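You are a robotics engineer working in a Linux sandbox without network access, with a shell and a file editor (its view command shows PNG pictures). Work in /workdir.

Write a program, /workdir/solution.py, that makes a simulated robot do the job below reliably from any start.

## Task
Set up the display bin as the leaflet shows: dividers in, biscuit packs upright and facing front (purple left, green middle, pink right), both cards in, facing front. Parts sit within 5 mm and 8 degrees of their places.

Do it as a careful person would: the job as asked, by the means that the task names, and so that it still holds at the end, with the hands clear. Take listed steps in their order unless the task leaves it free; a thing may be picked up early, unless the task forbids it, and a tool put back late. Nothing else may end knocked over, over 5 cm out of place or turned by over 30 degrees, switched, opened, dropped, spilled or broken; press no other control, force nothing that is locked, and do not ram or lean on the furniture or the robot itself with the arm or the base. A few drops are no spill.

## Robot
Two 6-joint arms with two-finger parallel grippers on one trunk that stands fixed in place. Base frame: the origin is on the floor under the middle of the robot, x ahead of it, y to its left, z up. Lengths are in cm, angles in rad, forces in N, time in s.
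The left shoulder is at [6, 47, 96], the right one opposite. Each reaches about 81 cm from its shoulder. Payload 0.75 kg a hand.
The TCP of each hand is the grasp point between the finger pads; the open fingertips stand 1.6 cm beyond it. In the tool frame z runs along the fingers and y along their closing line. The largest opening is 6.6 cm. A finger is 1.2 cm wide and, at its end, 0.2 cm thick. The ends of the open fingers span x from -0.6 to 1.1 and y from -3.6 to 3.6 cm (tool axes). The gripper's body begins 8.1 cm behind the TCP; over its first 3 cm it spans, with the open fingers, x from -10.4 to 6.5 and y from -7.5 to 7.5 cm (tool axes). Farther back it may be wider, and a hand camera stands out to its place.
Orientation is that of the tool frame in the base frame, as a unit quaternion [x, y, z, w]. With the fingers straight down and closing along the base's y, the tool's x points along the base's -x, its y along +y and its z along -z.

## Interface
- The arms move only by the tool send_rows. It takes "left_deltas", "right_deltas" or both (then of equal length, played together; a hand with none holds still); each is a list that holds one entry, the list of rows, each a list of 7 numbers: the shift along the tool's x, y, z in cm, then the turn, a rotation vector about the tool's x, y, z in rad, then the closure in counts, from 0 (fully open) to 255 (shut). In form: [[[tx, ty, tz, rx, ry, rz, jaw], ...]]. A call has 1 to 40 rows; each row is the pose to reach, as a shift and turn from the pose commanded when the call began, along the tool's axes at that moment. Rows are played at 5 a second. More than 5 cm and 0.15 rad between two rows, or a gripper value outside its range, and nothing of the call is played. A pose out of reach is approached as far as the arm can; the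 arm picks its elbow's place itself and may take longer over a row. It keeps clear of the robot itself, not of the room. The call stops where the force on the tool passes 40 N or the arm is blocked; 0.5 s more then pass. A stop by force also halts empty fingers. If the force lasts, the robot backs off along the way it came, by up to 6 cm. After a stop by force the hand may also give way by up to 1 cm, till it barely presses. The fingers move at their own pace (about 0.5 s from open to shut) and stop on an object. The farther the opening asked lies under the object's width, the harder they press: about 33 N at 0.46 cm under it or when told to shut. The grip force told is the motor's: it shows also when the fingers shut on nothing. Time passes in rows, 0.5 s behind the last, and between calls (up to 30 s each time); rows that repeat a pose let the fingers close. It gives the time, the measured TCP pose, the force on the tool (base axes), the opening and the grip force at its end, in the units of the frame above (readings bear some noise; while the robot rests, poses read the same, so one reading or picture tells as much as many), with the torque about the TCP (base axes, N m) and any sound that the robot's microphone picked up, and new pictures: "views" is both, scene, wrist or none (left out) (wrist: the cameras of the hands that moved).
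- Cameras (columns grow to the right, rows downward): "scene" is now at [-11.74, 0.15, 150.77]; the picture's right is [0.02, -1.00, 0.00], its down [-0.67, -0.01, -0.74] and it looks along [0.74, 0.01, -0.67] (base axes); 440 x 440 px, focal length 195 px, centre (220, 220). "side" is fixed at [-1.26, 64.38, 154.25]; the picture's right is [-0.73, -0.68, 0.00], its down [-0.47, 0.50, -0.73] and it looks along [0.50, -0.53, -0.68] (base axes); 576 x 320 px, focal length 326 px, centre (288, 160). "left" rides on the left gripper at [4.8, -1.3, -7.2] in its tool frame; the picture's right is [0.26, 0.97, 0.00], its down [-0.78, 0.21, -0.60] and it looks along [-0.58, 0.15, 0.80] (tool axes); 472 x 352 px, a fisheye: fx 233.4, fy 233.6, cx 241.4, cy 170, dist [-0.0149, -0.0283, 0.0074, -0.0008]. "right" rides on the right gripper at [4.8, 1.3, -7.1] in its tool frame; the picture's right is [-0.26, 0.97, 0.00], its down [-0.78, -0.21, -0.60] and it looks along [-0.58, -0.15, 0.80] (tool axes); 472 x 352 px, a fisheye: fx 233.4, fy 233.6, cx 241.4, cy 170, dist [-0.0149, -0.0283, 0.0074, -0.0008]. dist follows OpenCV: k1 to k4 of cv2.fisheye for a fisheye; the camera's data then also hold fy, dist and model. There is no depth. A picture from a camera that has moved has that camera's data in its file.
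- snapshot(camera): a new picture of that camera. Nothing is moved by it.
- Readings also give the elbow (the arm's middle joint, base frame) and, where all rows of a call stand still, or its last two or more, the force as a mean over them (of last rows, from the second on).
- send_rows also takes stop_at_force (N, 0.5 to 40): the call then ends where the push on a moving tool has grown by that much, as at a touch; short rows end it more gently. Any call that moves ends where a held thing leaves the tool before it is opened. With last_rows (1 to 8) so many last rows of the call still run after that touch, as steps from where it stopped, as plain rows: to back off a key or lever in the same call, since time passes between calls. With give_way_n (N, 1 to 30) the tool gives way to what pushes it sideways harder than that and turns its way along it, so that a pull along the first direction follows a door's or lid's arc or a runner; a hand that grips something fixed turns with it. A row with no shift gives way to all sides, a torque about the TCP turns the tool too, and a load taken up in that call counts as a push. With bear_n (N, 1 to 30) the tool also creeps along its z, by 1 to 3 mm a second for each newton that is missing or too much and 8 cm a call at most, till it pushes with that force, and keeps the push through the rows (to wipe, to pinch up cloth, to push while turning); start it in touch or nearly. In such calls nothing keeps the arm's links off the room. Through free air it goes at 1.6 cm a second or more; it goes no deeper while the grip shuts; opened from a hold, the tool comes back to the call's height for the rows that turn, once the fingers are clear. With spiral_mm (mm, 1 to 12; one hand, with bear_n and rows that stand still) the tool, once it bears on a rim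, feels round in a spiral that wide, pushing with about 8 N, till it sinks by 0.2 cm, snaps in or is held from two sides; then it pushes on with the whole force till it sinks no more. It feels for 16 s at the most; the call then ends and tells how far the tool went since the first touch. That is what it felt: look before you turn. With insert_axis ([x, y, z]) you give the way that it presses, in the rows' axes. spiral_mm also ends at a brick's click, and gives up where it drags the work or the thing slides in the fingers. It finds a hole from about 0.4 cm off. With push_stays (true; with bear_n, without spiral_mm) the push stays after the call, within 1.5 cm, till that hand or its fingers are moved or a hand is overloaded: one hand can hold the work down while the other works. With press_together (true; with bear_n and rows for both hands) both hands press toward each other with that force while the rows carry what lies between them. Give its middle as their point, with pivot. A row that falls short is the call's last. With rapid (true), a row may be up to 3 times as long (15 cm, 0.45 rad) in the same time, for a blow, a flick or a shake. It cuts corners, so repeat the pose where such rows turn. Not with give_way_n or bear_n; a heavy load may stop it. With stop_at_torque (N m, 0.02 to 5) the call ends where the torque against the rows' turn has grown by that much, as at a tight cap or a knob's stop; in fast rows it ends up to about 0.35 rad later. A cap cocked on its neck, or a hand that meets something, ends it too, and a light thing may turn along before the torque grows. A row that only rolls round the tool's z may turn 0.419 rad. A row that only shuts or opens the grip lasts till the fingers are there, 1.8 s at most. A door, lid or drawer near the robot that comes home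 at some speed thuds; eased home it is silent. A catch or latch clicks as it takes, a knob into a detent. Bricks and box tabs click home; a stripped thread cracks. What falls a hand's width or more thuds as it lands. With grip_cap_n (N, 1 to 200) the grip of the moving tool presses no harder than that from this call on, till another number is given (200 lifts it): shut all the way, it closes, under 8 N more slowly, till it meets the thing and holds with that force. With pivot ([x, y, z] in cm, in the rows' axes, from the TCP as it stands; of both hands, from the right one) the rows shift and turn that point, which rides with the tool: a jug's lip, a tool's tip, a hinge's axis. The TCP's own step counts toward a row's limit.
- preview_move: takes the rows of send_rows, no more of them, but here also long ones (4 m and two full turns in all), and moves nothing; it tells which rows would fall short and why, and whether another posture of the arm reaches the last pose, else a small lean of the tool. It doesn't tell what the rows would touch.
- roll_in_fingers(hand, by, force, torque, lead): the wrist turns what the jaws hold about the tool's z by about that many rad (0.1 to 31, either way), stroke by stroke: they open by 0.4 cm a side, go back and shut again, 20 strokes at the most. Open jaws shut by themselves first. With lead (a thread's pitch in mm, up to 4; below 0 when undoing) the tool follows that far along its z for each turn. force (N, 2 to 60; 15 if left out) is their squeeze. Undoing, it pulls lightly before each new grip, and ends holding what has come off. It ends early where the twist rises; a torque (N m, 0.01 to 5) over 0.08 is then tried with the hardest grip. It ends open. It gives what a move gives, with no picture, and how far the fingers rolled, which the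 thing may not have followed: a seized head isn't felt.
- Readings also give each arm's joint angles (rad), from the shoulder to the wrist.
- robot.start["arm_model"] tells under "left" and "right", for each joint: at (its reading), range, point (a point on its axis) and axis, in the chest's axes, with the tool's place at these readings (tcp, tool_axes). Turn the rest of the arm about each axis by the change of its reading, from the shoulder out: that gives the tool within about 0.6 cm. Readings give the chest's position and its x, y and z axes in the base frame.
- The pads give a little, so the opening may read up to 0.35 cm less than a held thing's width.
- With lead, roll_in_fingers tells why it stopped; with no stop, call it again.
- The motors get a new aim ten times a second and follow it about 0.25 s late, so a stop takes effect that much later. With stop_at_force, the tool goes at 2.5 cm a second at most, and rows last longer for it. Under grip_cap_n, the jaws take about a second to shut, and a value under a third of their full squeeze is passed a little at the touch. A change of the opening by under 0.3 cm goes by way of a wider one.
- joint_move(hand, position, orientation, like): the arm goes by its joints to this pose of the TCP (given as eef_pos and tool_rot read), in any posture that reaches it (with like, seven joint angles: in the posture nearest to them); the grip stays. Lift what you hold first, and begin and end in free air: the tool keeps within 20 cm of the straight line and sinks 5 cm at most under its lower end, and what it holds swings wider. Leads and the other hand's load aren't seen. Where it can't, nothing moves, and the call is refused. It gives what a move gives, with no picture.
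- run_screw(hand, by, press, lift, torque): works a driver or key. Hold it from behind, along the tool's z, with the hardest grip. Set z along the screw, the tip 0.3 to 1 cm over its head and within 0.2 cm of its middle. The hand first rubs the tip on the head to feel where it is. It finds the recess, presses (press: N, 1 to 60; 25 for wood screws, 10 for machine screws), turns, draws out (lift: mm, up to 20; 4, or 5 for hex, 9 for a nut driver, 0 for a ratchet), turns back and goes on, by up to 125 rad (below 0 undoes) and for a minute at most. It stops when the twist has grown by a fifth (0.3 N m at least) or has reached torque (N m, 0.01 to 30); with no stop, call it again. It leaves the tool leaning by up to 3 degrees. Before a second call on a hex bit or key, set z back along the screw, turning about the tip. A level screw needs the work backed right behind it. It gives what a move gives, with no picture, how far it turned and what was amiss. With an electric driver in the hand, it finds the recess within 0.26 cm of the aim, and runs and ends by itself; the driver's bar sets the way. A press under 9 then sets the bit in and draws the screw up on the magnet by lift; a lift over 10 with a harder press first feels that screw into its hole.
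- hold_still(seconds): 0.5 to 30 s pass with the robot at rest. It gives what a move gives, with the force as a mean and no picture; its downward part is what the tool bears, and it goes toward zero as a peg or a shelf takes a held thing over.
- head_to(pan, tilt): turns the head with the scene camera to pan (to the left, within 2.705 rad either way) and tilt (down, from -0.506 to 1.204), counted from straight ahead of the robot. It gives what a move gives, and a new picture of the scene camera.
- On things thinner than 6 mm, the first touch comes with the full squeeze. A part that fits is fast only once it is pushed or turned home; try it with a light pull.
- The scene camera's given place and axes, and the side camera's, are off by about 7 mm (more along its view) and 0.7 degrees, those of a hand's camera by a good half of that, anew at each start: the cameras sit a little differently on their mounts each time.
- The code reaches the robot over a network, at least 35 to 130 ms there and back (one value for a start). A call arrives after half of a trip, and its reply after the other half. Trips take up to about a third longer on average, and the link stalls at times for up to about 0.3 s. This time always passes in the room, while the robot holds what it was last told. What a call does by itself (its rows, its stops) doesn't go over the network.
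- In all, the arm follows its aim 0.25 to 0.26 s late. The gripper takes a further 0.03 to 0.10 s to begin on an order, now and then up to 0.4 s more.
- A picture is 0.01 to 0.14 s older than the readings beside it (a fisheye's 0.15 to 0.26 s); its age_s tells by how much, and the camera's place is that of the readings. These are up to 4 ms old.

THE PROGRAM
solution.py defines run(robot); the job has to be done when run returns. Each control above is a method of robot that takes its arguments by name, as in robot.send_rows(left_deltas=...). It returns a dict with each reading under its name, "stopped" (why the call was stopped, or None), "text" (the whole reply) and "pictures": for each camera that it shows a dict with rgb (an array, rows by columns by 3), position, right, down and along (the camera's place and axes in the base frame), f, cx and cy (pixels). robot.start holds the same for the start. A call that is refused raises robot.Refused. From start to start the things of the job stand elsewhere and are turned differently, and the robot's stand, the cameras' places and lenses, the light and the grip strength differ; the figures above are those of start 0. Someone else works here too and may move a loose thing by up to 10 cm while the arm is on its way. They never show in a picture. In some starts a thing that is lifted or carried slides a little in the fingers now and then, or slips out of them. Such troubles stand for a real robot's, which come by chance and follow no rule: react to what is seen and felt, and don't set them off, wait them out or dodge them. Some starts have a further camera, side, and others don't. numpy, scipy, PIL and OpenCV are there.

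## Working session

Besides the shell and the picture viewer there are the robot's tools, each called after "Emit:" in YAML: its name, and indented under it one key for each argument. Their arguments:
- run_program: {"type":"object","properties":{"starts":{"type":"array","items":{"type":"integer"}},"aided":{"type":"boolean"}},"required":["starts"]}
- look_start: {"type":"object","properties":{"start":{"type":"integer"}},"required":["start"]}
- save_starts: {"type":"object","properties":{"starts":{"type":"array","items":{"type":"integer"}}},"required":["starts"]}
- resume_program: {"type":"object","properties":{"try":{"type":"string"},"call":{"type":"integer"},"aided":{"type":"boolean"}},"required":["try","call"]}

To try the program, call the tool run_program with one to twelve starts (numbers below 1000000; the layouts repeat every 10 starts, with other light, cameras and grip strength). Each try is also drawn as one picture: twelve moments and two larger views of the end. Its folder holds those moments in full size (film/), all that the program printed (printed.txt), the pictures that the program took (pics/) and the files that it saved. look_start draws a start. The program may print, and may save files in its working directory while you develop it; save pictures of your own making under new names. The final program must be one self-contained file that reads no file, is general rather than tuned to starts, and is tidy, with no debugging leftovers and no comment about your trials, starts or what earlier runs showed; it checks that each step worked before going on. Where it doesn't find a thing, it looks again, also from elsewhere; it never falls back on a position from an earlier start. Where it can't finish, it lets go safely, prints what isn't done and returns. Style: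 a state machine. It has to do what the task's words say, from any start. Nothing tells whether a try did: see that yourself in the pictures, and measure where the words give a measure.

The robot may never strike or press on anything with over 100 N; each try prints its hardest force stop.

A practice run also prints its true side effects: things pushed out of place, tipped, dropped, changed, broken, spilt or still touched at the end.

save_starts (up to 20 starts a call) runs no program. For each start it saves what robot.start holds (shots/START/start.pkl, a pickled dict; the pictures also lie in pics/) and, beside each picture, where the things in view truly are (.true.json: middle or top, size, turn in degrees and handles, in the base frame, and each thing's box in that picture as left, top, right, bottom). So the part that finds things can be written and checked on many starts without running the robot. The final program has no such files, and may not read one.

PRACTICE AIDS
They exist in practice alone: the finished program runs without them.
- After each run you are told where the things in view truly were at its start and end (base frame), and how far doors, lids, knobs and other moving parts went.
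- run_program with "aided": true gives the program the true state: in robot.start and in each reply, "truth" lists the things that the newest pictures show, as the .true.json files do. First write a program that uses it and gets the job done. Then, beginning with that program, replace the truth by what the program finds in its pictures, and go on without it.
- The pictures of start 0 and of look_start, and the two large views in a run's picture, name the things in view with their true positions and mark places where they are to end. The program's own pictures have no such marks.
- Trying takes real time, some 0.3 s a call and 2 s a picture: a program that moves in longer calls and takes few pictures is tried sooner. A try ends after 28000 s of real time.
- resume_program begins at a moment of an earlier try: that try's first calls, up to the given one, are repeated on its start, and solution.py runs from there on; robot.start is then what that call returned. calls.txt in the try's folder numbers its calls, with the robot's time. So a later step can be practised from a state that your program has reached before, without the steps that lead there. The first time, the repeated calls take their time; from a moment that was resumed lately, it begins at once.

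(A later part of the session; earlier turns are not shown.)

```bash
cd /workdir; cat src/a_geom.py src/b_arm.py
```

```text
"""Sets up the biscuit display bin: dividers, fifteen packs, price ticket and header card.

Lengths are in cm. Poses are 4x4 matrices in the base frame. A part's own frame has x along
its length, y toward its top edge and z out of its face.
"""
import itertools

import cv2
import numpy as np
from scipy.spatial import ConvexHull
from scipy.spatial.transform import Rotation


class Trouble(Exception):
    """A step did not work out."""


# ---------------------------------------------------------------- frames


def rot(vector):
    return cv2.Rodrigues(np.asarray(vector, float))[0]


def rotvec(R):
    return Rotation.from_matrix(R).as_rotvec()


def frame(R=None, p=None):
    M = np.eye(4)
    if R is not None:
        M[:3, :3] = R
    if p is not None:
        M[:3, 3] = p
    return M


def shift(x=0.0, y=0.0, z=0.0):
    return frame(p=(x, y, z))


def turn(axis, degrees):
    return frame(rot(np.eye(3)["xyz".index(axis)] * np.radians(degrees)))


def flat(x, y, z, degrees):
    return shift(x, y, z) @ turn("z", degrees)


def inv(M):
    return frame(M[:3, :3].T, -M[:3, :3].T @ M[:3, 3])


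def carry(M, points):
    return np.asarray(points, float) @ M[:3, :3].T + M[:3, 3]


def from_six(v):
    return frame(rot(v[3:6]), v[:3])


def to_six(M):
    return np.r_[M[:3, 3], rotvec(M[:3, :3])]


def blend(A, B, part):
    return A @ from_six(to_six(inv(A) @ B) * part)


def apart(A, B):
    """Distance in cm and angle in degrees between two poses."""
    step = to_six(inv(A) @ B)
    return np.linalg.norm(step[:3]), np.degrees(np.linalg.norm(step[3:]))


def unit(v):
    v = np.asarray(v, float)
    return v / (np.linalg.norm(v, axis=-1, keepdims=True) + 1e-12)


def heading(M):
    """Turn of a frame's x axis about the vertical, in degrees."""
    return float(np.degrees(np.arctan2(M[1, 0], M[0, 0])))


def wrap(degrees):
    return (degrees + 180.0) % 360.0 - 180.0


def spread(cm, degrees):
    """Six standard deviations from those of the shifts and those of the turns."""
    return np.r_[np.broadcast_to(cm, 3), np.radians(np.broadcast_to(degrees, 3))]


def grid(*axes):
    return np.array(list(itertools.product(*axes)), float)


class Solids:
    """A set of convex solids, each the points with normal . point <= offset for eight planes."""

    def __init__(self, normals=None, offsets=None):
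        self.normals = np.zeros((0, 8, 3)) if normals is None else np.asarray(normals, float)
        self.offsets = np.zeros((0, 8)) if offsets is None else np.asarray(offsets, float)

    @staticmethod
    def box(low, high, bevels=()):
        """A box, with up to two more planes given as (normal, point)."""
        planes = [(n, high) for n in np.eye(3)] + [(-n, low) for n in np.eye(3)] + [(unit(n), p) for n, p in bevels]
        planes += planes[:8 - len(planes)]
        return Solids([[n for n, _ in planes]], [[np.dot(n, p) for n, p in planes]])

    def __add__(self, other):
        return Solids(np.concatenate([self.normals, other.normals]), np.concatenate([self.offsets, other.offsets]))

    def at(self, pose):
        normals = self.normals @ pose[:3, :3].T
        return Solids(normals, self.offsets + normals @ pose[:3, 3])

    def heights(self, points):
        return (points @ self.normals.reshape(-1, 3).T).reshape(len(points), -1, 8) - self.offsets

    def clearance(self, points):
        """The least distance of the points from the solids; below zero inside one."""
        return self.heights(points).max(2).min() if len(self.offsets) else np.inf

    def hide(self, points, eye):
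        """Which of the points cannot be seen from the eye."""
        if not len(self.offsets) or not len(points):
            return np.zeros(len(points), bool)
        near = self.heights(points) + 0.04
        slope = self.heights(eye[None]) + 0.04 - near
        crossing = -near / np.where(np.abs(slope) < 1e-9, 1e-9, slope)
        enter = np.where(slope < -1e-9, crossing, 0).max(2).clip(0)
        leave = np.where(slope >= -1e-9, crossing, 1).min(2).clip(None, 1)
        return (enter < leave).any(1)


# ---------------------------------------------------------------- arms

UPPER_ARM, FOREARM, HAND, CRANK = 30.594, 30.0, 19.97, np.arctan(0.2)
LOWEST = np.array([-2.9, -1.2, 0.45, -2.7, 0.3, -2.95])
HIGHEST = np.array([2.9, 1.17, 2.7, 2.7, 2.1, 2.95])
WIDEST = 6.6
# How far the true arm may differ from its readings: joint zeros, joint sag, foot, hand, hand's tilt.
ERROR_SIZES = np.r_[np.radians([1.2, 0.5, 0.5, 3.0, 3.0, 3.0]), np.radians([0.3, 0.2, 0.15, 0.15]),
                    spread(0.4, 0.25), spread(0.1, 0.15), np.radians([0.3, 0.3, 0.3])]


def finger_hulls(width):
    """Corner points of the convex pieces of both fingers, in the tool frame."""
    tip = [(-0.15, 0, 1.65), (0.8, 0, 1.65), (0.8, 0.27, 1.65), (-0.15, 0.27, 1.65), (1.65, 1.95, -2.5),
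           (1.65, 0.4, -2.5), (-3.0, 0.72, -6.1), (-3.0, 2.6, -6.1), (1.0, 0.72, -6.1), (1.0, 2.6, -6.1)]
    root = [(1.6, 0.4, -2.4), (1.6, 2.0, -2.4), (2.3, 0.45, -3.7), (2.3, 2.2, -3.7), (2.45, 0.5, -4.7),
            (2.45, 2.4, -4.7), (1.5, 0.5, -7.0), (1.5, 3.0, -7.0), (-2.9, 0.7, -7.0), (-2.9, 3.0, -7.0)]
    return [(np.array(piece) + [0, width / 2, 0]) * [1, side, 1] for side in (1, -1) for piece in (tip, root)]


class Arm:
    """One arm: its kinematics, what is known of its errors, and its moves."""

    def __init__(self, robot, side):
        self.robot, self.side = robot, side
        self.sign = 1.0 if side == "left" else -1.0
        start = robot.start
        self.shoulder = np.add(start["arm_model"][side]["point"][1], np.round(start["chest position"], 1))
        self.error = np.zeros(len(ERROR_SIZES))
        self.aim = None
        self.way = np.zeros(6)
        self.opening = WIDEST
        self.note(start)
        self.goal = self.q
        picture = start["pictures"][side]
        axes = Rotation.from_matrix(np.stack([picture[key] for key in ("right", "down", "along")], 1))
        self.mount = inv(self.read_pose(self.q)) @ frame(axes.as_matrix(), picture["position"])

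    def note(self, reply):
        R = Rotation.from_quat(reply[self.side + "_tool_rot"]).as_matrix()
        self.q = self.solve(frame(R, reply[self.side + "_eef_pos"]))
        self.width = reply[self.side + "_width"]

    def links(self, q):
        """The frames of the turned shoulder, the forearm at the elbow, the wrist and the tool."""
        swung = frame(rot([0, 0, q[0]]), self.shoulder)
        elbow = swung @ frame(rot([0, q[1], 0])) @ frame(rot([0, q[2], 0]), [6.0, 0, 30.0])
        wrist = elbow @ frame(rot([0, 0, q[3]]), [0, 0, FOREARM]) @ frame(rot([0, q[4], 0]))
        return swung, elbow, wrist, wrist @ frame(rot([0, 0, q[5]]), [0, 0, HAND])

    def read_pose(self, q):
        return self.links(q)[3]

    def solve(self, pose):
        """The joint angles at which the motors read this pose."""
        x, y, z = pose[:3, 3] - HAND * pose[:3, 2] - self.shoulder
        bend = np.arccos(np.clip((x * x + y * y + z * z - UPPER_ARM ** 2 - FOREARM ** 2)
                                 / (2 * UPPER_ARM * FOREARM), -1, 1))
        swing = np.arctan2(y, x)
        lean = np.arctan2(np.hypot(x, y), z) - np.arctan2(FOREARM * np.sin(bend), UPPER_ARM + FOREARM * np.cos(bend))
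        M = (rot([0, 0, swing]) @ rot([0, lean + bend, 0])).T @ pose[:3, :3]
        return np.array([swing, lean - CRANK, bend + CRANK, np.arctan2(M[1, 2], M[0, 2]),
                         np.arccos(np.clip(M[2, 2], -1, 1)), np.arctan2(M[2, 1], -M[2, 0])])

    def loads(self, q):
        """Gravity's share on the shoulder, the elbow and the two first wrist joints."""
        swung, elbow, wrist, _ = self.links(q)
        hand = np.cross(wrist[:3, 2], [0, 0, -1.0])
        out = swung[:3, 0]
        shoulder = 0.02 * (elbow[:3, 3] - self.shoulder) @ out + 0.42 * elbow[:3, 2] @ out + 0.09 * hand @ swung[:3, 1]
        return np.array([shoulder, hand @ swung[:3, 1], hand @ elbow[:3, 2], hand @ wrist[:3, 1]])

    def true_pose(self, q, error=None):
        e = (self.error if error is None else error) * ERROR_SIZES
        sag = np.r_[0, e[6:10] * (self.loads(q) - [0.8, 0.4, 0, 0.4]), 0]
        swung, _, _, tool = self.links(q + e[:6] + sag)
        foot = frame(p=self.shoulder)
        pose = foot @ from_six(e[10:16]) @ inv(foot) @ tool @ from_six(e[16:22])
        return frame(rot(swung[:3, :3] @ e[22:25]) @ pose[:3, :3], pose[:3, 3])

    @property
    def pose(self):
        return self.true_pose(self.q)

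    def joints_for(self, pose, slack=0.0):
        """Joint angles that truly bring the tool to the pose, or None where it is out of reach."""
        zeros = self.error[:6] * ERROR_SIZES[:6]
        aim = pose
        for _ in range(3):
            q = self.solve(aim) - zeros
            if (q < LOWEST - slack - 0.15).any() or (q > HIGHEST + slack + 0.15).any():
                return None
            miss = pose @ inv(self.true_pose(q))
            aim = miss @ aim
        q = self.solve(aim) - zeros
        inside = (q > LOWEST - slack).all() and (q < HIGHEST + slack).all()
        return q if inside else None

    def command(self, q, way):
        """The pose to ask for so that the joints, moving the given ways, come to rest at q."""
        load = self.loads(q)
        sag = np.array([0, 1 + 25 * load[0], 5.4 + 3.6 * load[1], 9.5 * load[2], 1 + 4.6 * load[3], 0])
        friction = np.array([1.7, 2.8 + 13.7 * load[0], 7.2 + 2.1 * load[1], 2.3, 3.0, 3.3])
        asked = q + (way * friction - sag) / 1000
        asked[1] = min(asked[1], 1.215)
        asked[2] = max(asked[2], 0.3)
        return self.read_pose(asked)

    def sync(self):
        """Makes the commanded pose known again; the hand has to be in free air."""
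        aim = self.command(self.q, np.zeros(6))
        quaternion = Rotation.from_matrix(aim[:3, :3]).as_quat()
        self.note(self.robot.joint_move(hand=self.side, position=aim[:3, 3].tolist(), orientation=quaternion.tolist()))
        self.aim, self.goal, self.way = aim, self.q, np.zeros(6)

    def send(self, aims, **options):
        """Plays commanded poses as rows. Returns whether all were played."""
        poses = []
        for aim in aims:
            last = poses[-1] if poses else self.aim
            cm, degrees = apart(last, aim)
            count = int(max(cm / 4.6, degrees / 8.0)) + 1
            poses += [blend(last, aim, (i + 1) / count) for i in range(count)]
        jaw = 255 * (1 - self.opening / WIDEST)
        while poses:
            rows = [to_six(inv(self.aim) @ pose) for pose in poses[:40]]
            count = next((i for i, row in enumerate(rows) if np.linalg.norm(row[3:]) > 2.0), len(rows))
            rows = [[*map(float, row), float(jaw)] for row in rows[:count]]
            reply = self.robot.send_rows(**{self.side + "_deltas": [rows]}, **options)
            self.note(reply)
            self.aim, poses = poses[count - 1], poses[count:]
            if reply["stopped"] or "out of reach" in reply["text"]:
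                self.aim, self.goal, self.way = self.command(self.q, np.zeros(6)), self.q, np.zeros(6)
                return False
        return True

    def follow(self, path, **options):
        """Moves through a list of joint angles, making up for the joints' sag and friction."""
        aims = []
        for q in path:
            self.way = np.clip(self.way + (q - self.goal) / 0.002, -1, 1)
            self.goal = q
            aims.append(self.command(q, self.way))
        return self.send(aims, **options)

    def joint_path(self, q, start=None):
        start = self.goal if start is None else start
        count = int(np.max(np.abs(q - start) * [16, 16, 12, 9, 9, 8])) + 2
        parts = np.arange(1, count + 1) / count
        return [start + (q - start) * part for part in 0.5 * parts + 0.25 * (1 - np.cos(np.pi * parts))]

    def line_path(self, pose, step, start=None):
        start = self.true_pose(self.goal) if start is None else start
        cm, degrees = apart(start, pose)
        count = int(max(cm / step, degrees / (2.5 * step))) + 1
        path = [self.joints_for(blend(start, pose, (i + 1) / count), 0.04) for i in range(count)]
        if any(q is None for q in path):
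            raise Trouble(f"the {self.side} hand cannot reach along its way")
        return path

    def line(self, pose, step=1.5):
        return self.follow(self.line_path(pose, step))

    def miss(self, pose, points):
        """How far points that ride with the tool are from where they would be with the tool at the pose."""
        return np.linalg.norm(carry(self.pose, points) - carry(pose, points), axis=1).max()

    def settle(self, pose, tolerance, points=((0, 0, 1.0),), tries=5):
        """Corrects the hand's place by its readings."""
        q = self.joints_for(pose, 0.04)
        for _ in range(tries):
            if q is None or self.miss(pose, points) < tolerance:
                break
            left = q - self.q
            self.way = np.clip(left / 0.002, -1, 1)
            self.goal = q
            self.send([self.command(q + 0.3 * left, self.way)])
        return self.miss(pose, points)

    def grip(self, opening, force=None):
        self.opening = opening
        self.send([self.aim], **({} if force is None else {"grip_cap_n": force}))
        return self.width
```

```bash
cd /workdir; cat src/c_vision.py src/d_shapes.py
```

```text
# ---------------------------------------------------------------- pictures

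# Each kind of edge is a fall, from inside to outside, of one of these mixes of red, green and blue.
KINDS = {
    "dark": lambda r, g, b: -np.sqrt(np.maximum(np.maximum(r, g), b)) / 4,
    "light": lambda r, g, b: np.sqrt((r + g + b) / 3) / 4,
    "grey": lambda r, g, b: 3 * (b - r) / (r + g + b),
    "white": lambda r, g, b: np.sqrt(np.minimum(np.minimum(r, g), b)) / 7,
    "purple": lambda r, g, b: 2.5 * (b - g) / (r + g + b),
    "green": lambda r, g, b: 2.5 * (g - r) / (r + g + b),
    "pink": lambda r, g, b: 3.5 * (b - g) / (r + g + b),
    "yellow": lambda r, g, b: 3 * (g - b - 1.2 * np.maximum(0, r - g)) / (r + g + b),
    "red": lambda r, g, b: 3 * (r - 2 * g + b) / (r + g + b),
}


def sample(image, uv):
    """Values of an image at any array of pixel positions."""
    points = np.asarray(uv, np.float32).reshape(-1, 2)
    padded = np.resize(points, (len(points) // 1000 + 1, 1000, 2))
    values = cv2.remap(image, padded, None, cv2.INTER_LINEAR, borderMode=cv2.BORDER_REPLICATE)
    return values.reshape(-1, *image.shape[2:])[:len(points)].reshape(*np.shape(uv)[:-1], *image.shape[2:])


class Edges:
    """Points on a thing's edges, with the edge's direction, the way inward and the edge's kind."""

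    def __init__(self, points=(), along=(), inward=(), kinds=()):
        self.points, self.along, self.inward = (np.reshape(a, (-1, 3)).astype(float) for a in (points, along, inward))
        self.kinds = np.asarray(kinds, "U8")

    @staticmethod
    def line(a, b, count, inward, kind):
        a, b = np.asarray(a, float), np.asarray(b, float)
        points = a + (b - a) * ((np.arange(count) + 0.5) / count)[:, None]
        return Edges(points, [unit(b - a)] * count, [unit(inward)] * count, [kind] * count)

    @staticmethod
    def join(parts):
        return Edges(*(np.concatenate(field) for field in zip(*(part.fields() for part in [Edges(), *parts]))))

    def fields(self):
        return self.points, self.along, self.inward, self.kinds

    def __getitem__(self, keep):
        return Edges(*(field[keep] for field in self.fields()))

    def at(self, pose):
        R = pose[:3, :3]
        return Edges(carry(pose, self.points), self.along @ R.T, self.inward @ R.T, self.kinds)


class View:
    """A picture of a hand's camera, with the arm's state when it was taken."""

    def __init__(self, arm, picture):
        self.arm, self.q, self.width = arm, arm.q, arm.width
        self.focal = np.array([picture["f"], picture["fy"]])
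        self.centre = np.array([picture["cx"], picture["cy"]])
        self.bend = np.r_[picture["dist"][::-1], 1.0]
        self.rgb = cv2.GaussianBlur(np.asarray(picture["rgb"], np.float32), (0, 0), 0.8) + 6
        self.maps = {}
        self.frame = np.zeros(self.rgb.shape[:2], np.uint8)
        cv2.circle(self.frame, tuple(int(c) for c in self.centre), 230, 1, -1)
        self.frame[:3] = self.frame[-3:] = self.frame[:, :3] = self.frame[:, -3:] = 0
        self.refresh()

    def refresh(self):
        """Takes over the arm's newest calibration."""
        self.pose = self.arm.true_pose(self.q) @ self.arm.mount
        self.eye = self.pose[:3, 3]
        to_camera = inv(self.arm.mount)
        covered = np.zeros_like(self.frame)
        for piece in finger_hulls(self.width):
            for face in carry(to_camera, piece)[ConvexHull(piece).simplices]:
                outline = np.linspace(face, np.roll(face, 1, 0), 6).transpose(1, 0, 2)[::-1].reshape(-1, 3)
                cv2.fillPoly(covered, [self.project(outline).round().astype(np.int32)], 1)
        rim = self.project(carry(to_camera, np.linspace([-3.2, -14, -6.3], [-3.2, 14, -6.3], 20)))
        cv2.fillPoly(covered, [np.r_[rim, rim[::-1] + [0, 400]].round().astype(np.int32)], 1)
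        self.free = (self.frame > cv2.dilate(covered, np.ones((5, 5), np.uint8))).astype(np.float32)

    def map(self, kind):
        if kind not in self.maps:
            self.maps[kind] = KINDS[kind](*cv2.split(self.rgb))
        return self.maps[kind]

    def project(self, points):
        """Pixels of points given in the camera's frame."""
        radius = np.hypot(points[..., 0], points[..., 1]) + 1e-9
        angle = np.minimum(np.arctan2(radius, points[..., 2]), 1.5)
        scale = angle * np.polyval(self.bend, angle * angle) / radius
        return self.centre + self.focal * points[..., :2] * scale[..., None]

    def pixels(self, points):
        return self.project(carry(inv(self.pose), points))

    def rays(self, uv):
        xy = (uv - self.centre) / self.focal
        bent = np.linalg.norm(xy, axis=-1) + 1e-9
        angle = np.minimum(bent, 1.3)
        for _ in range(8):
            angle = np.minimum(bent / np.polyval(self.bend, angle * angle), 1.5)
        return np.concatenate([xy * (np.sin(angle) / bent)[..., None], np.cos(angle)[..., None]], -1)

    def match(self, edges, reach, free):
        """Seeks edges (in the camera's frame) across their direction, up to reach pixels away.

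        Returns the normal of the plane of sight through each edge found, a weight for it,
        and which edges lie in the free part of the picture.
        """
        uv = self.project(edges.points)
        tangent = unit(self.project(edges.points + 0.01 * edges.along) - uv)
        normal = tangent[:, ::-1] * [-1, 1]
        inside = ((self.project(edges.points + 0.01 * edges.inward) - uv) * normal).sum(1)
        normal *= np.where(inside > 0, -1, 1)[:, None]
        steps = np.arange(-reach - 1, reach + 1.01, 0.5)
        across = uv[:, None] + steps[:, None] * normal[:, None]
        probes = across[:, :, None] + np.array([-1.5, 0, 1.5])[:, None] * tangent[:, None, None]
        profile = np.zeros(across.shape[:2])
        for kind in set(edges.kinds):
            profile[edges.kinds == kind] = sample(self.map(kind), probes[edges.kinds == kind]).mean(2)
        fall, steps = profile[:, :-4] - profile[:, 4:], steps[2:-2]
        peak = (fall[:, 1:-1] >= fall[:, :-2]) & (fall[:, 1:-1] > fall[:, 2:]) & (sample(free, across[:, 3:-3]) > 0.99)
        merit = np.where(peak, fall[:, 1:-1] * np.exp(-(steps[1:-1] / reach) ** 2), -1)
        row, best = np.arange(len(uv)), merit.argmax(1)
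        a, b, c = (fall[row, best + i] for i in range(3))
        offset = steps[best + 1] + 0.5 * np.clip(0.5 * (a - c) / np.minimum(a - 2 * b + c, -1e-9), -1, 1)
        found = uv + offset[:, None] * normal
        seen = sample(free, uv) > 0.99
        planes = unit(np.cross(self.rays(found - tangent), self.rays(found + tangent)))
        return planes, np.clip(b / 0.25, 0, 1) * (merit[row, best] > 0.03) * seen, seen


class Fit:
    """Fits the edges of a shape to pictures.

    shape(eye, view) gives the edges that show from the eye, in the thing's frame. The pose
    starts from, and is held by the deviations sigma (along the thing's own axes) near, the guess.
    """

    def __init__(self, shape, views, guess, sigma, reaches=(8, 5, 3, 2.5), screens=None, own=False):
        self.pose = guess
        prior = np.diag(1 / np.asarray(sigma) ** 2)
        for reach in reaches:
            sights = [self.sight(shape, view, reach, screens, own) for view in views]
            points, eyes, planes, weights = (np.concatenate(field) for field in zip(*sights))
            scale = max(0.5, reach / 3.5)
            for _ in range(3):
                R, lines = self.pose[:3, :3], carry(self.pose, points) - eyes
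                normals = planes * (views[0].focal[0] / np.linalg.norm(lines, axis=1))[:, None]
                misses = (lines * normals).sum(1)
                J = np.c_[normals @ R, np.cross(points, normals @ R)]
                W = weights / (1 + (misses / scale) ** 2) ** 2 / (2 * scale) ** 2
                self.information, self.slope = J.T @ (J * W[:, None]), J.T @ (W * misses)
                pull = prior @ to_six(inv(guess) @ self.pose)
                step = -np.linalg.solve(self.information + prior, self.slope + pull)
                self.slope = self.slope + self.information @ step
                self.pose = self.pose @ from_six(step)
        self.count = len(points)
        self.hits = float((np.minimum(2 * weights, 1) * (np.abs(misses) < 1.2)).sum())
        self.score = self.hits / max(self.count, 1)
        self.sigma = np.sqrt(np.diag(np.linalg.inv(self.information + prior)))

    def sight(self, shape, view, reach, screens, own):
        camera = view.arm.mount if own else view.pose
        edges = shape(carry(inv(self.pose), camera[:3, 3]), view)
        if screens is not None:
            edges = edges[~screens.hide(carry(self.pose, edges.points), camera[:3, 3])]
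        free = view.frame.astype(np.float32) if own else view.free
        planes, weights, seen = view.match(edges.at(inv(camera) @ self.pose), reach, free)
        return edges.points[seen], np.tile(camera[:3, 3], (seen.sum(), 1)), planes[seen] @ camera[:3, :3].T, weights[seen]


def plan_view(view, height, low, high, scale):
    """The picture laid onto a level plane; rows run along x and columns along y.

    Returns the colours, where they are known, and the place of every pixel.
    """
    x, y = np.meshgrid(*(np.arange(a, b, 1 / scale) for a, b in zip(low, high)), indexing="ij")
    points = np.stack([x, y, np.full_like(x, height)], -1)
    uv = view.pixels(points).astype(np.float32)
    steep = unit(view.eye - points)[..., 2] > 0.4
    known = (cv2.remap(view.free, uv, None, cv2.INTER_LINEAR) > 0.99) & steep
    return cv2.remap(view.rgb, uv, None, cv2.INTER_LINEAR), known, points


# ---------------------------------------------------------------- shapes

FLAVOURS = {"purple": (0.43, 0.27, 0.68), "green": (0.33, 0.62, 0.27), "pink": (0.93, 0.43, 0.63)}
PACK = np.array([3.8, 2.9, 1.05])
BISCUITS = ((-0.25, -1.28, 0.97), (1.38, -0.88, 1.11))
# Half sizes of the flat parts, and the kind of edge that they make.
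PLATES = {"ticket": ([4.25, 2.5, 0.15], "white"), "divider": ([8.9, 3.1, 0.15], "yellow"),
          "header": ([8.0, 3.75, 0.15], "red")}
# The bin and the rack have x toward their back, y to the left and z up from the table.
UPRIGHT = frame(np.array([[0, 0, -1], [-1, 0, 0], [0, 1, 0]]))
RACK = np.array([6.1, 6.0, 2.0])
PITCH, RIB, EAVE, RIDGE, RIB_END, SLOT = 3.2, 0.43, 2.655, 3.48, 12.71, 4.265
FLOOR = np.array([9.42, 13.18, 0.2])


def finger_edges(width):
    parts = []
    for side in (1, -1):
        at = lambda x, out, z: [x, side * (width / 2 + out + 0.02), z]
        parts += [Edges.line(at(-0.24, 0, 1.35), at(-2.536, 0.636, -5), 16, [1, 0, 0], "dark"),
                  Edges.line(at(0.61, 0, 1.62), at(0.01, 0, 1.63), 5, [0, 0, -1], "dark"),
                  Edges.line(at(0.76, 0.256, 1.62), at(1.62, 1.94, -2.5), 14, [-1, -0.3 * side, 0], "dark")]
    return Edges.join(parts)


def pillow(x, y):
    """Half the thickness of a pack."""
    return (PACK[2] * np.clip(1 - np.abs(x / 3.6) ** 2.2, 0, 1) ** 1.25
            * np.clip(1 - np.abs(y / 2.9) ** 8.6, 0, 1) ** 5.8)


def pack_print():
    """The edges of the print on a pack's face, with the face's normal at each."""
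    parts = [Edges.line([2.82 * s, -2, 0], [2.82 * s, 2, 0], 8, [-s, 0, 0], "white") for s in (1, -1)]
    parts.append(Edges.line([-2.3, 1.55, 0], [0, 1.55, 0], 4, [0, -1, 0], "white"))
    for (x, y, radius), (first, last) in zip(BISCUITS, ((85, 310), (-105, 140))):
        angles = np.radians(np.linspace(first, last, 10))
        out = np.c_[np.cos(angles), np.sin(angles), 0 * angles]
        parts.append(Edges([x, y, 0] + radius * out, np.cross([0, 0, 1], out), out, ["white"] * 10))
    edges = Edges.join(parts)
    x, y, _ = edges.points.T
    edges.points[:, 2] = pillow(x, y)
    normals = unit(np.c_[pillow(x - 0.1, y) - pillow(x + 0.1, y), pillow(x, y - 0.1) - pillow(x, y + 0.1), 0 * x + 0.2])
    for direction in (edges.along, edges.inward):
        direction[:, 2] = -(direction[:, :2] * normals[:, :2]).sum(1) / normals[:, 2]
    return edges, normals


PRINT, PRINT_NORMALS = pack_print()


def pack_shape(flavour):
    def shape(eye, view=None):
        parts = [PRINT[(unit(eye - PRINT.points) * PRINT_NORMALS).sum(1) > 0.4]]
        for s in (1, -1):
            if abs(eye[2]) > 0.65 * (3.75 - s * eye[0]):
                parts.append(Edges.line([3.75 * s, -2.6, 0], [3.75 * s, 2.6, 0], 8, [-s, 0, 0], flavour))
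            if abs(eye[2]) > 0.9 * (2.87 - s * eye[1]):
                for end in (1, -1):
                    parts.append(Edges.line([3.0 * end, 2.87 * s, 0], [3.6 * end, 2.87 * s, 0], 2, [0, -s, 0], flavour))
        return Edges.join(parts)
    return shape


def outline(low, high, eye, kind, spacing=0.8):
    """The edges of a box that stand against what is behind it."""
    low, high, parts = np.asarray(low, float), np.asarray(high, float), []
    for axis in range(3):
        j, k = (axis + 1) % 3, (axis + 2) % 3
        for sj, sk in itertools.product((1, -1), repeat=2):
            a = low.copy()
            a[j], a[k] = (high if sj > 0 else low)[j], (high if sk > 0 else low)[k]
            b = a.copy()
            b[axis] = high[axis]
            count = int((high[axis] - low[axis]) / spacing)
            if count and (sj * (eye[j] - a[j]) > 0) != (sk * (eye[k] - a[k]) > 0):
                parts.append(Edges.line(a, b, count, -sj * np.eye(3)[j] - sk * np.eye(3)[k], kind))
    return Edges.join(parts)


def plate_shape(kind):
    half, edge = PLATES[kind]
    return lambda eye, view=None: outline(np.negative(half), half, eye, edge, 0.5)


def rack_shape(eye, view=None):
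    return outline(-RACK * [1, 1, 0], RACK, eye, "dark", 0.4)


def bin_model():
    """All edges of the bin's ribs and floor, the side of its rib that each is on, and its role."""
    parts, sides, roles = [], [], []

    def add(role, side, *line):
        parts.append(Edges.line(*line))
        sides.extend([side] * line[2])
        roles.extend([role] * line[2])

    for x, s in itertools.product((np.arange(6) - 2.5) * PITCH, (1, -1)):
        face, down = x + s * RIB, np.array([s * RIB, 0, EAVE - RIDGE])
        for a, b in ((0.4 - RIB_END, -SLOT - 0.7), (0.7 - SLOT, SLOT - 0.7), (SLOT + 0.7, RIB_END - 0.4)):
            add("ridge", s, [x, a, RIDGE], [x, b, RIDGE], 4, down, "light")
            add("roof", s, [face, a, EAVE], [face, b, EAVE], 4, -down, "light")
        for y, t in itertools.product((SLOT, -SLOT), (1, -1)):
            add("roof", s, [face, y + 0.19 * t, EAVE], [x, y + 0.4 * t, RIDGE], 2, [0, t, 0], "light")
            add("face", s, [face, y + 0.15 * t, 1.0], [face, y + 0.15 * t, 2.5], 2, [0, t, 0], "light")
        for t in (1, -1):
            add("roof", s, [face, t * RIB_END, EAVE], [x, t * RIB_END, RIDGE], 2, [0, -t, 0], "grey")
            add("face", s, [face, t * RIB_END, 0.6], [face, t * RIB_END, EAVE], 3, [0, -t, 0], "grey")
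    x, y, z = FLOOR
    for s in (1, -1):
        add("floor", 0, [0.5 - x, s * y, z], [x - 0.5, s * y, z], 14, [0, -s, 0], "grey")
        for t in (1, -1):
            add("floor", 0, [s * x, t * (y - 0.5), z], [s * x, t * 5.5, z], 6, [-s, 0, 0], "grey")
    return Edges.join(parts), np.array(sides), np.array(roles)


BIN_EDGES, BIN_SIDES, BIN_ROLES = bin_model()
RIBS = sum((Solids.box([x - RIB, -RIB_END, 0], [x + RIB, RIB_END, RIDGE],
                       [([s * (RIDGE - EAVE), 0, RIB], [x, 0, RIDGE]) for s in (1, -1)])
            for x in (np.arange(6) - 2.5) * PITCH), Solids())


def bin_shape(eye, view=None):
    points = BIN_EDGES.points
    sight = unit(eye - points)
    roof = lambda s: (sight[:, 0] * s * (RIDGE - EAVE) + sight[:, 2] * RIB) / np.hypot(RIDGE - EAVE, RIB)
    shows = np.select([BIN_ROLES == "ridge", BIN_ROLES == "roof", BIN_ROLES == "face"],
                      [(roof(BIN_SIDES) > 0.25) & (roof(-BIN_SIDES) < 0), roof(BIN_SIDES) > 0.25,
                       sight[:, 0] * BIN_SIDES > 0.2], True)
    behind = points - sight * ((points[:, 2] - FLOOR[2]) / sight[:, 2])[:, None]
    against_table = (np.abs(behind[:, 1]) > FLOOR[1] + 0.15) & (sight[:, 1] * points[:, 1] < 0)
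    shows &= (BIN_EDGES.kinds != "grey") | (BIN_ROLES == "floor") | against_table
    edges = BIN_EDGES[shows]
    return edges[~RIBS.hide(edges.points, eye)]


# ---------------------------------------------------------------- finding things on the table

TABLE_LOW, TABLE_HIGH = np.array([16.0, -62.0]), np.array([92.0, 62.0])


def pack_paper(x, y):
    """How white a pack's face is, from 0 to 1."""
    white = ((np.abs(x) < 2.82) & (np.abs(y) < 2.75)).astype(np.float32)
    white[(np.abs(x + 1.16) < 1.29) & (np.abs(y - 1.91) < 0.36)] = 0.25
    white[(np.abs(x + 0.5) < 1.85) & (np.abs(y - 0.86) < 0.41)] = 0.7
    for cx, cy, radius in BISCUITS:
        white[np.hypot(x - cx, y - cy) < radius] = 0.15
    return white


def peaks(score, radius, least):
    """Indices of the local maxima above a least value, best first."""
    top = (score >= cv2.dilate(score, np.ones((2 * radius + 1,) * 2, np.uint8))) & (score > least)
    return sorted(map(tuple, np.argwhere(top)), key=lambda index: -score[index])


def flavour_at(view, pose):
    """The flavour whose colour the end bands of a pack at this pose have, or None."""
    bands = grid([-3.2, 3.2], np.linspace(-2.3, 2.3, 8), [0.1])
    paper = np.array([[-2.1, -0.9, 0], [-2.0, -1.6, 0], [-1.6, -2.0, 0], [1.0, 1.6, 0], [2.2, 0.9, 0], [0.7, 1.9, 0]])
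    paper[:, 2] = pillow(paper[:, 0], paper[:, 1])
    white = np.median(sample(view.rgb, view.pixels(carry(pose, paper))), 0)
    colours = sample(view.rgb, view.pixels(carry(pose, bands))) / white
    chroma = colours - colours.mean(1, keepdims=True)
    for name, colour in FLAVOURS.items():
        tint = unit(np.subtract(colour, np.mean(colour)))
        if np.mean((unit(chroma) @ tint > 0.92) & (chroma @ tint > 0.1)) > 0.35:
            return name
    return None


def spot_packs(view, height, low=TABLE_LOW, high=TABLE_HIGH):
    """Rough poses of what looks like a pack lying face up with its middle at this height."""
    rgb, known, points = plan_view(view, height + 0.7, low, high, 3)
    image = np.sqrt(rgb.min(2))
    x, y = np.meshgrid(*[np.arange(-13, 14) / 3] * 2, indexing="ij")
    disc = (np.hypot(x, y) < 4.3).astype(np.float32)
    disc /= disc.sum()
    level = cv2.filter2D(image, -1, disc)
    contrast = np.sqrt(np.maximum(cv2.filter2D(image * image, -1, disc) - level * level, 0) + 0.3)
    angles, scores = np.arange(0, 360, 15), []
    for c, s in zip(np.cos(np.radians(angles)), np.sin(np.radians(angles))):
        pattern = cv2.GaussianBlur(pack_paper(c * x + s * y, c * y - s * x), (0, 0), 0.9)
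        pattern -= (pattern * disc).sum()
        scores.append(cv2.filter2D(image, -1, pattern * disc / np.sqrt((pattern ** 2 * disc).sum())))
    score = np.max(scores, 0) / contrast * (cv2.filter2D(known.astype(np.float32), -1, disc) > 0.85)
    return [flat(*points[index][:2], height, angles[np.argmax([s[index] for s in scores])])
            for index in peaks(score, 10, 0.55)]


def spot_bin(view, table):
    """Rough poses of grey patches as large as the bin."""
    rgb, known, points = plan_view(view, table + 2, TABLE_LOW, TABLE_HIGH, 1)
    grey = np.where(known, np.where(np.abs(KINDS["grey"](*cv2.split(rgb + 1))) < 0.3, 1, -1), 0).astype(np.float32)
    x, y = np.meshgrid(*[np.arange(-20, 21.0)] * 2, indexing="ij")
    angles, scores = np.arange(-42, 43, 6), []
    for c, s in zip(np.cos(np.radians(angles)), np.sin(np.radians(angles))):
        outside = np.maximum(np.abs(c * x + s * y) - FLOOR[0], np.abs(c * y - s * x) - FLOOR[1])
        pattern = np.select([outside < 0, outside < 3.5], [1.0, -1.3])
        scores.append(cv2.filter2D(grey, -1, (pattern / np.abs(pattern).sum()).astype(np.float32)))
    return [flat(*points[index][:2], table, angles[np.argmax([s[index] for s in scores])])
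            for index in peaks(np.max(scores, 0), 6, 0.45)]


def spot_rack(view, table):
    """Rough places of yellow patches as large as the dividers."""
    rgb, known, points = plan_view(view, table + 5.5, TABLE_LOW, TABLE_HIGH, 2)
    yellow = ((KINDS["yellow"](*cv2.split(rgb + 1)) > 0.45) & known).astype(np.uint8)
    count, labels, stats, _ = cv2.connectedComponentsWithStats(cv2.morphologyEx(yellow, cv2.MORPH_OPEN, np.ones((3, 3))))
    spots = []
    for label in np.argsort(-stats[1:, cv2.CC_STAT_AREA])[:2] + 1:
        patch = points[labels == label]
        if len(patch) > 120:
            x, y = np.linalg.eigh(np.cov(patch[:, :2].T))[1][:, 0]
            spots.append(flat(*patch.mean(0)[:2], table, np.degrees(np.arctan(y / x))))
    return spots
```

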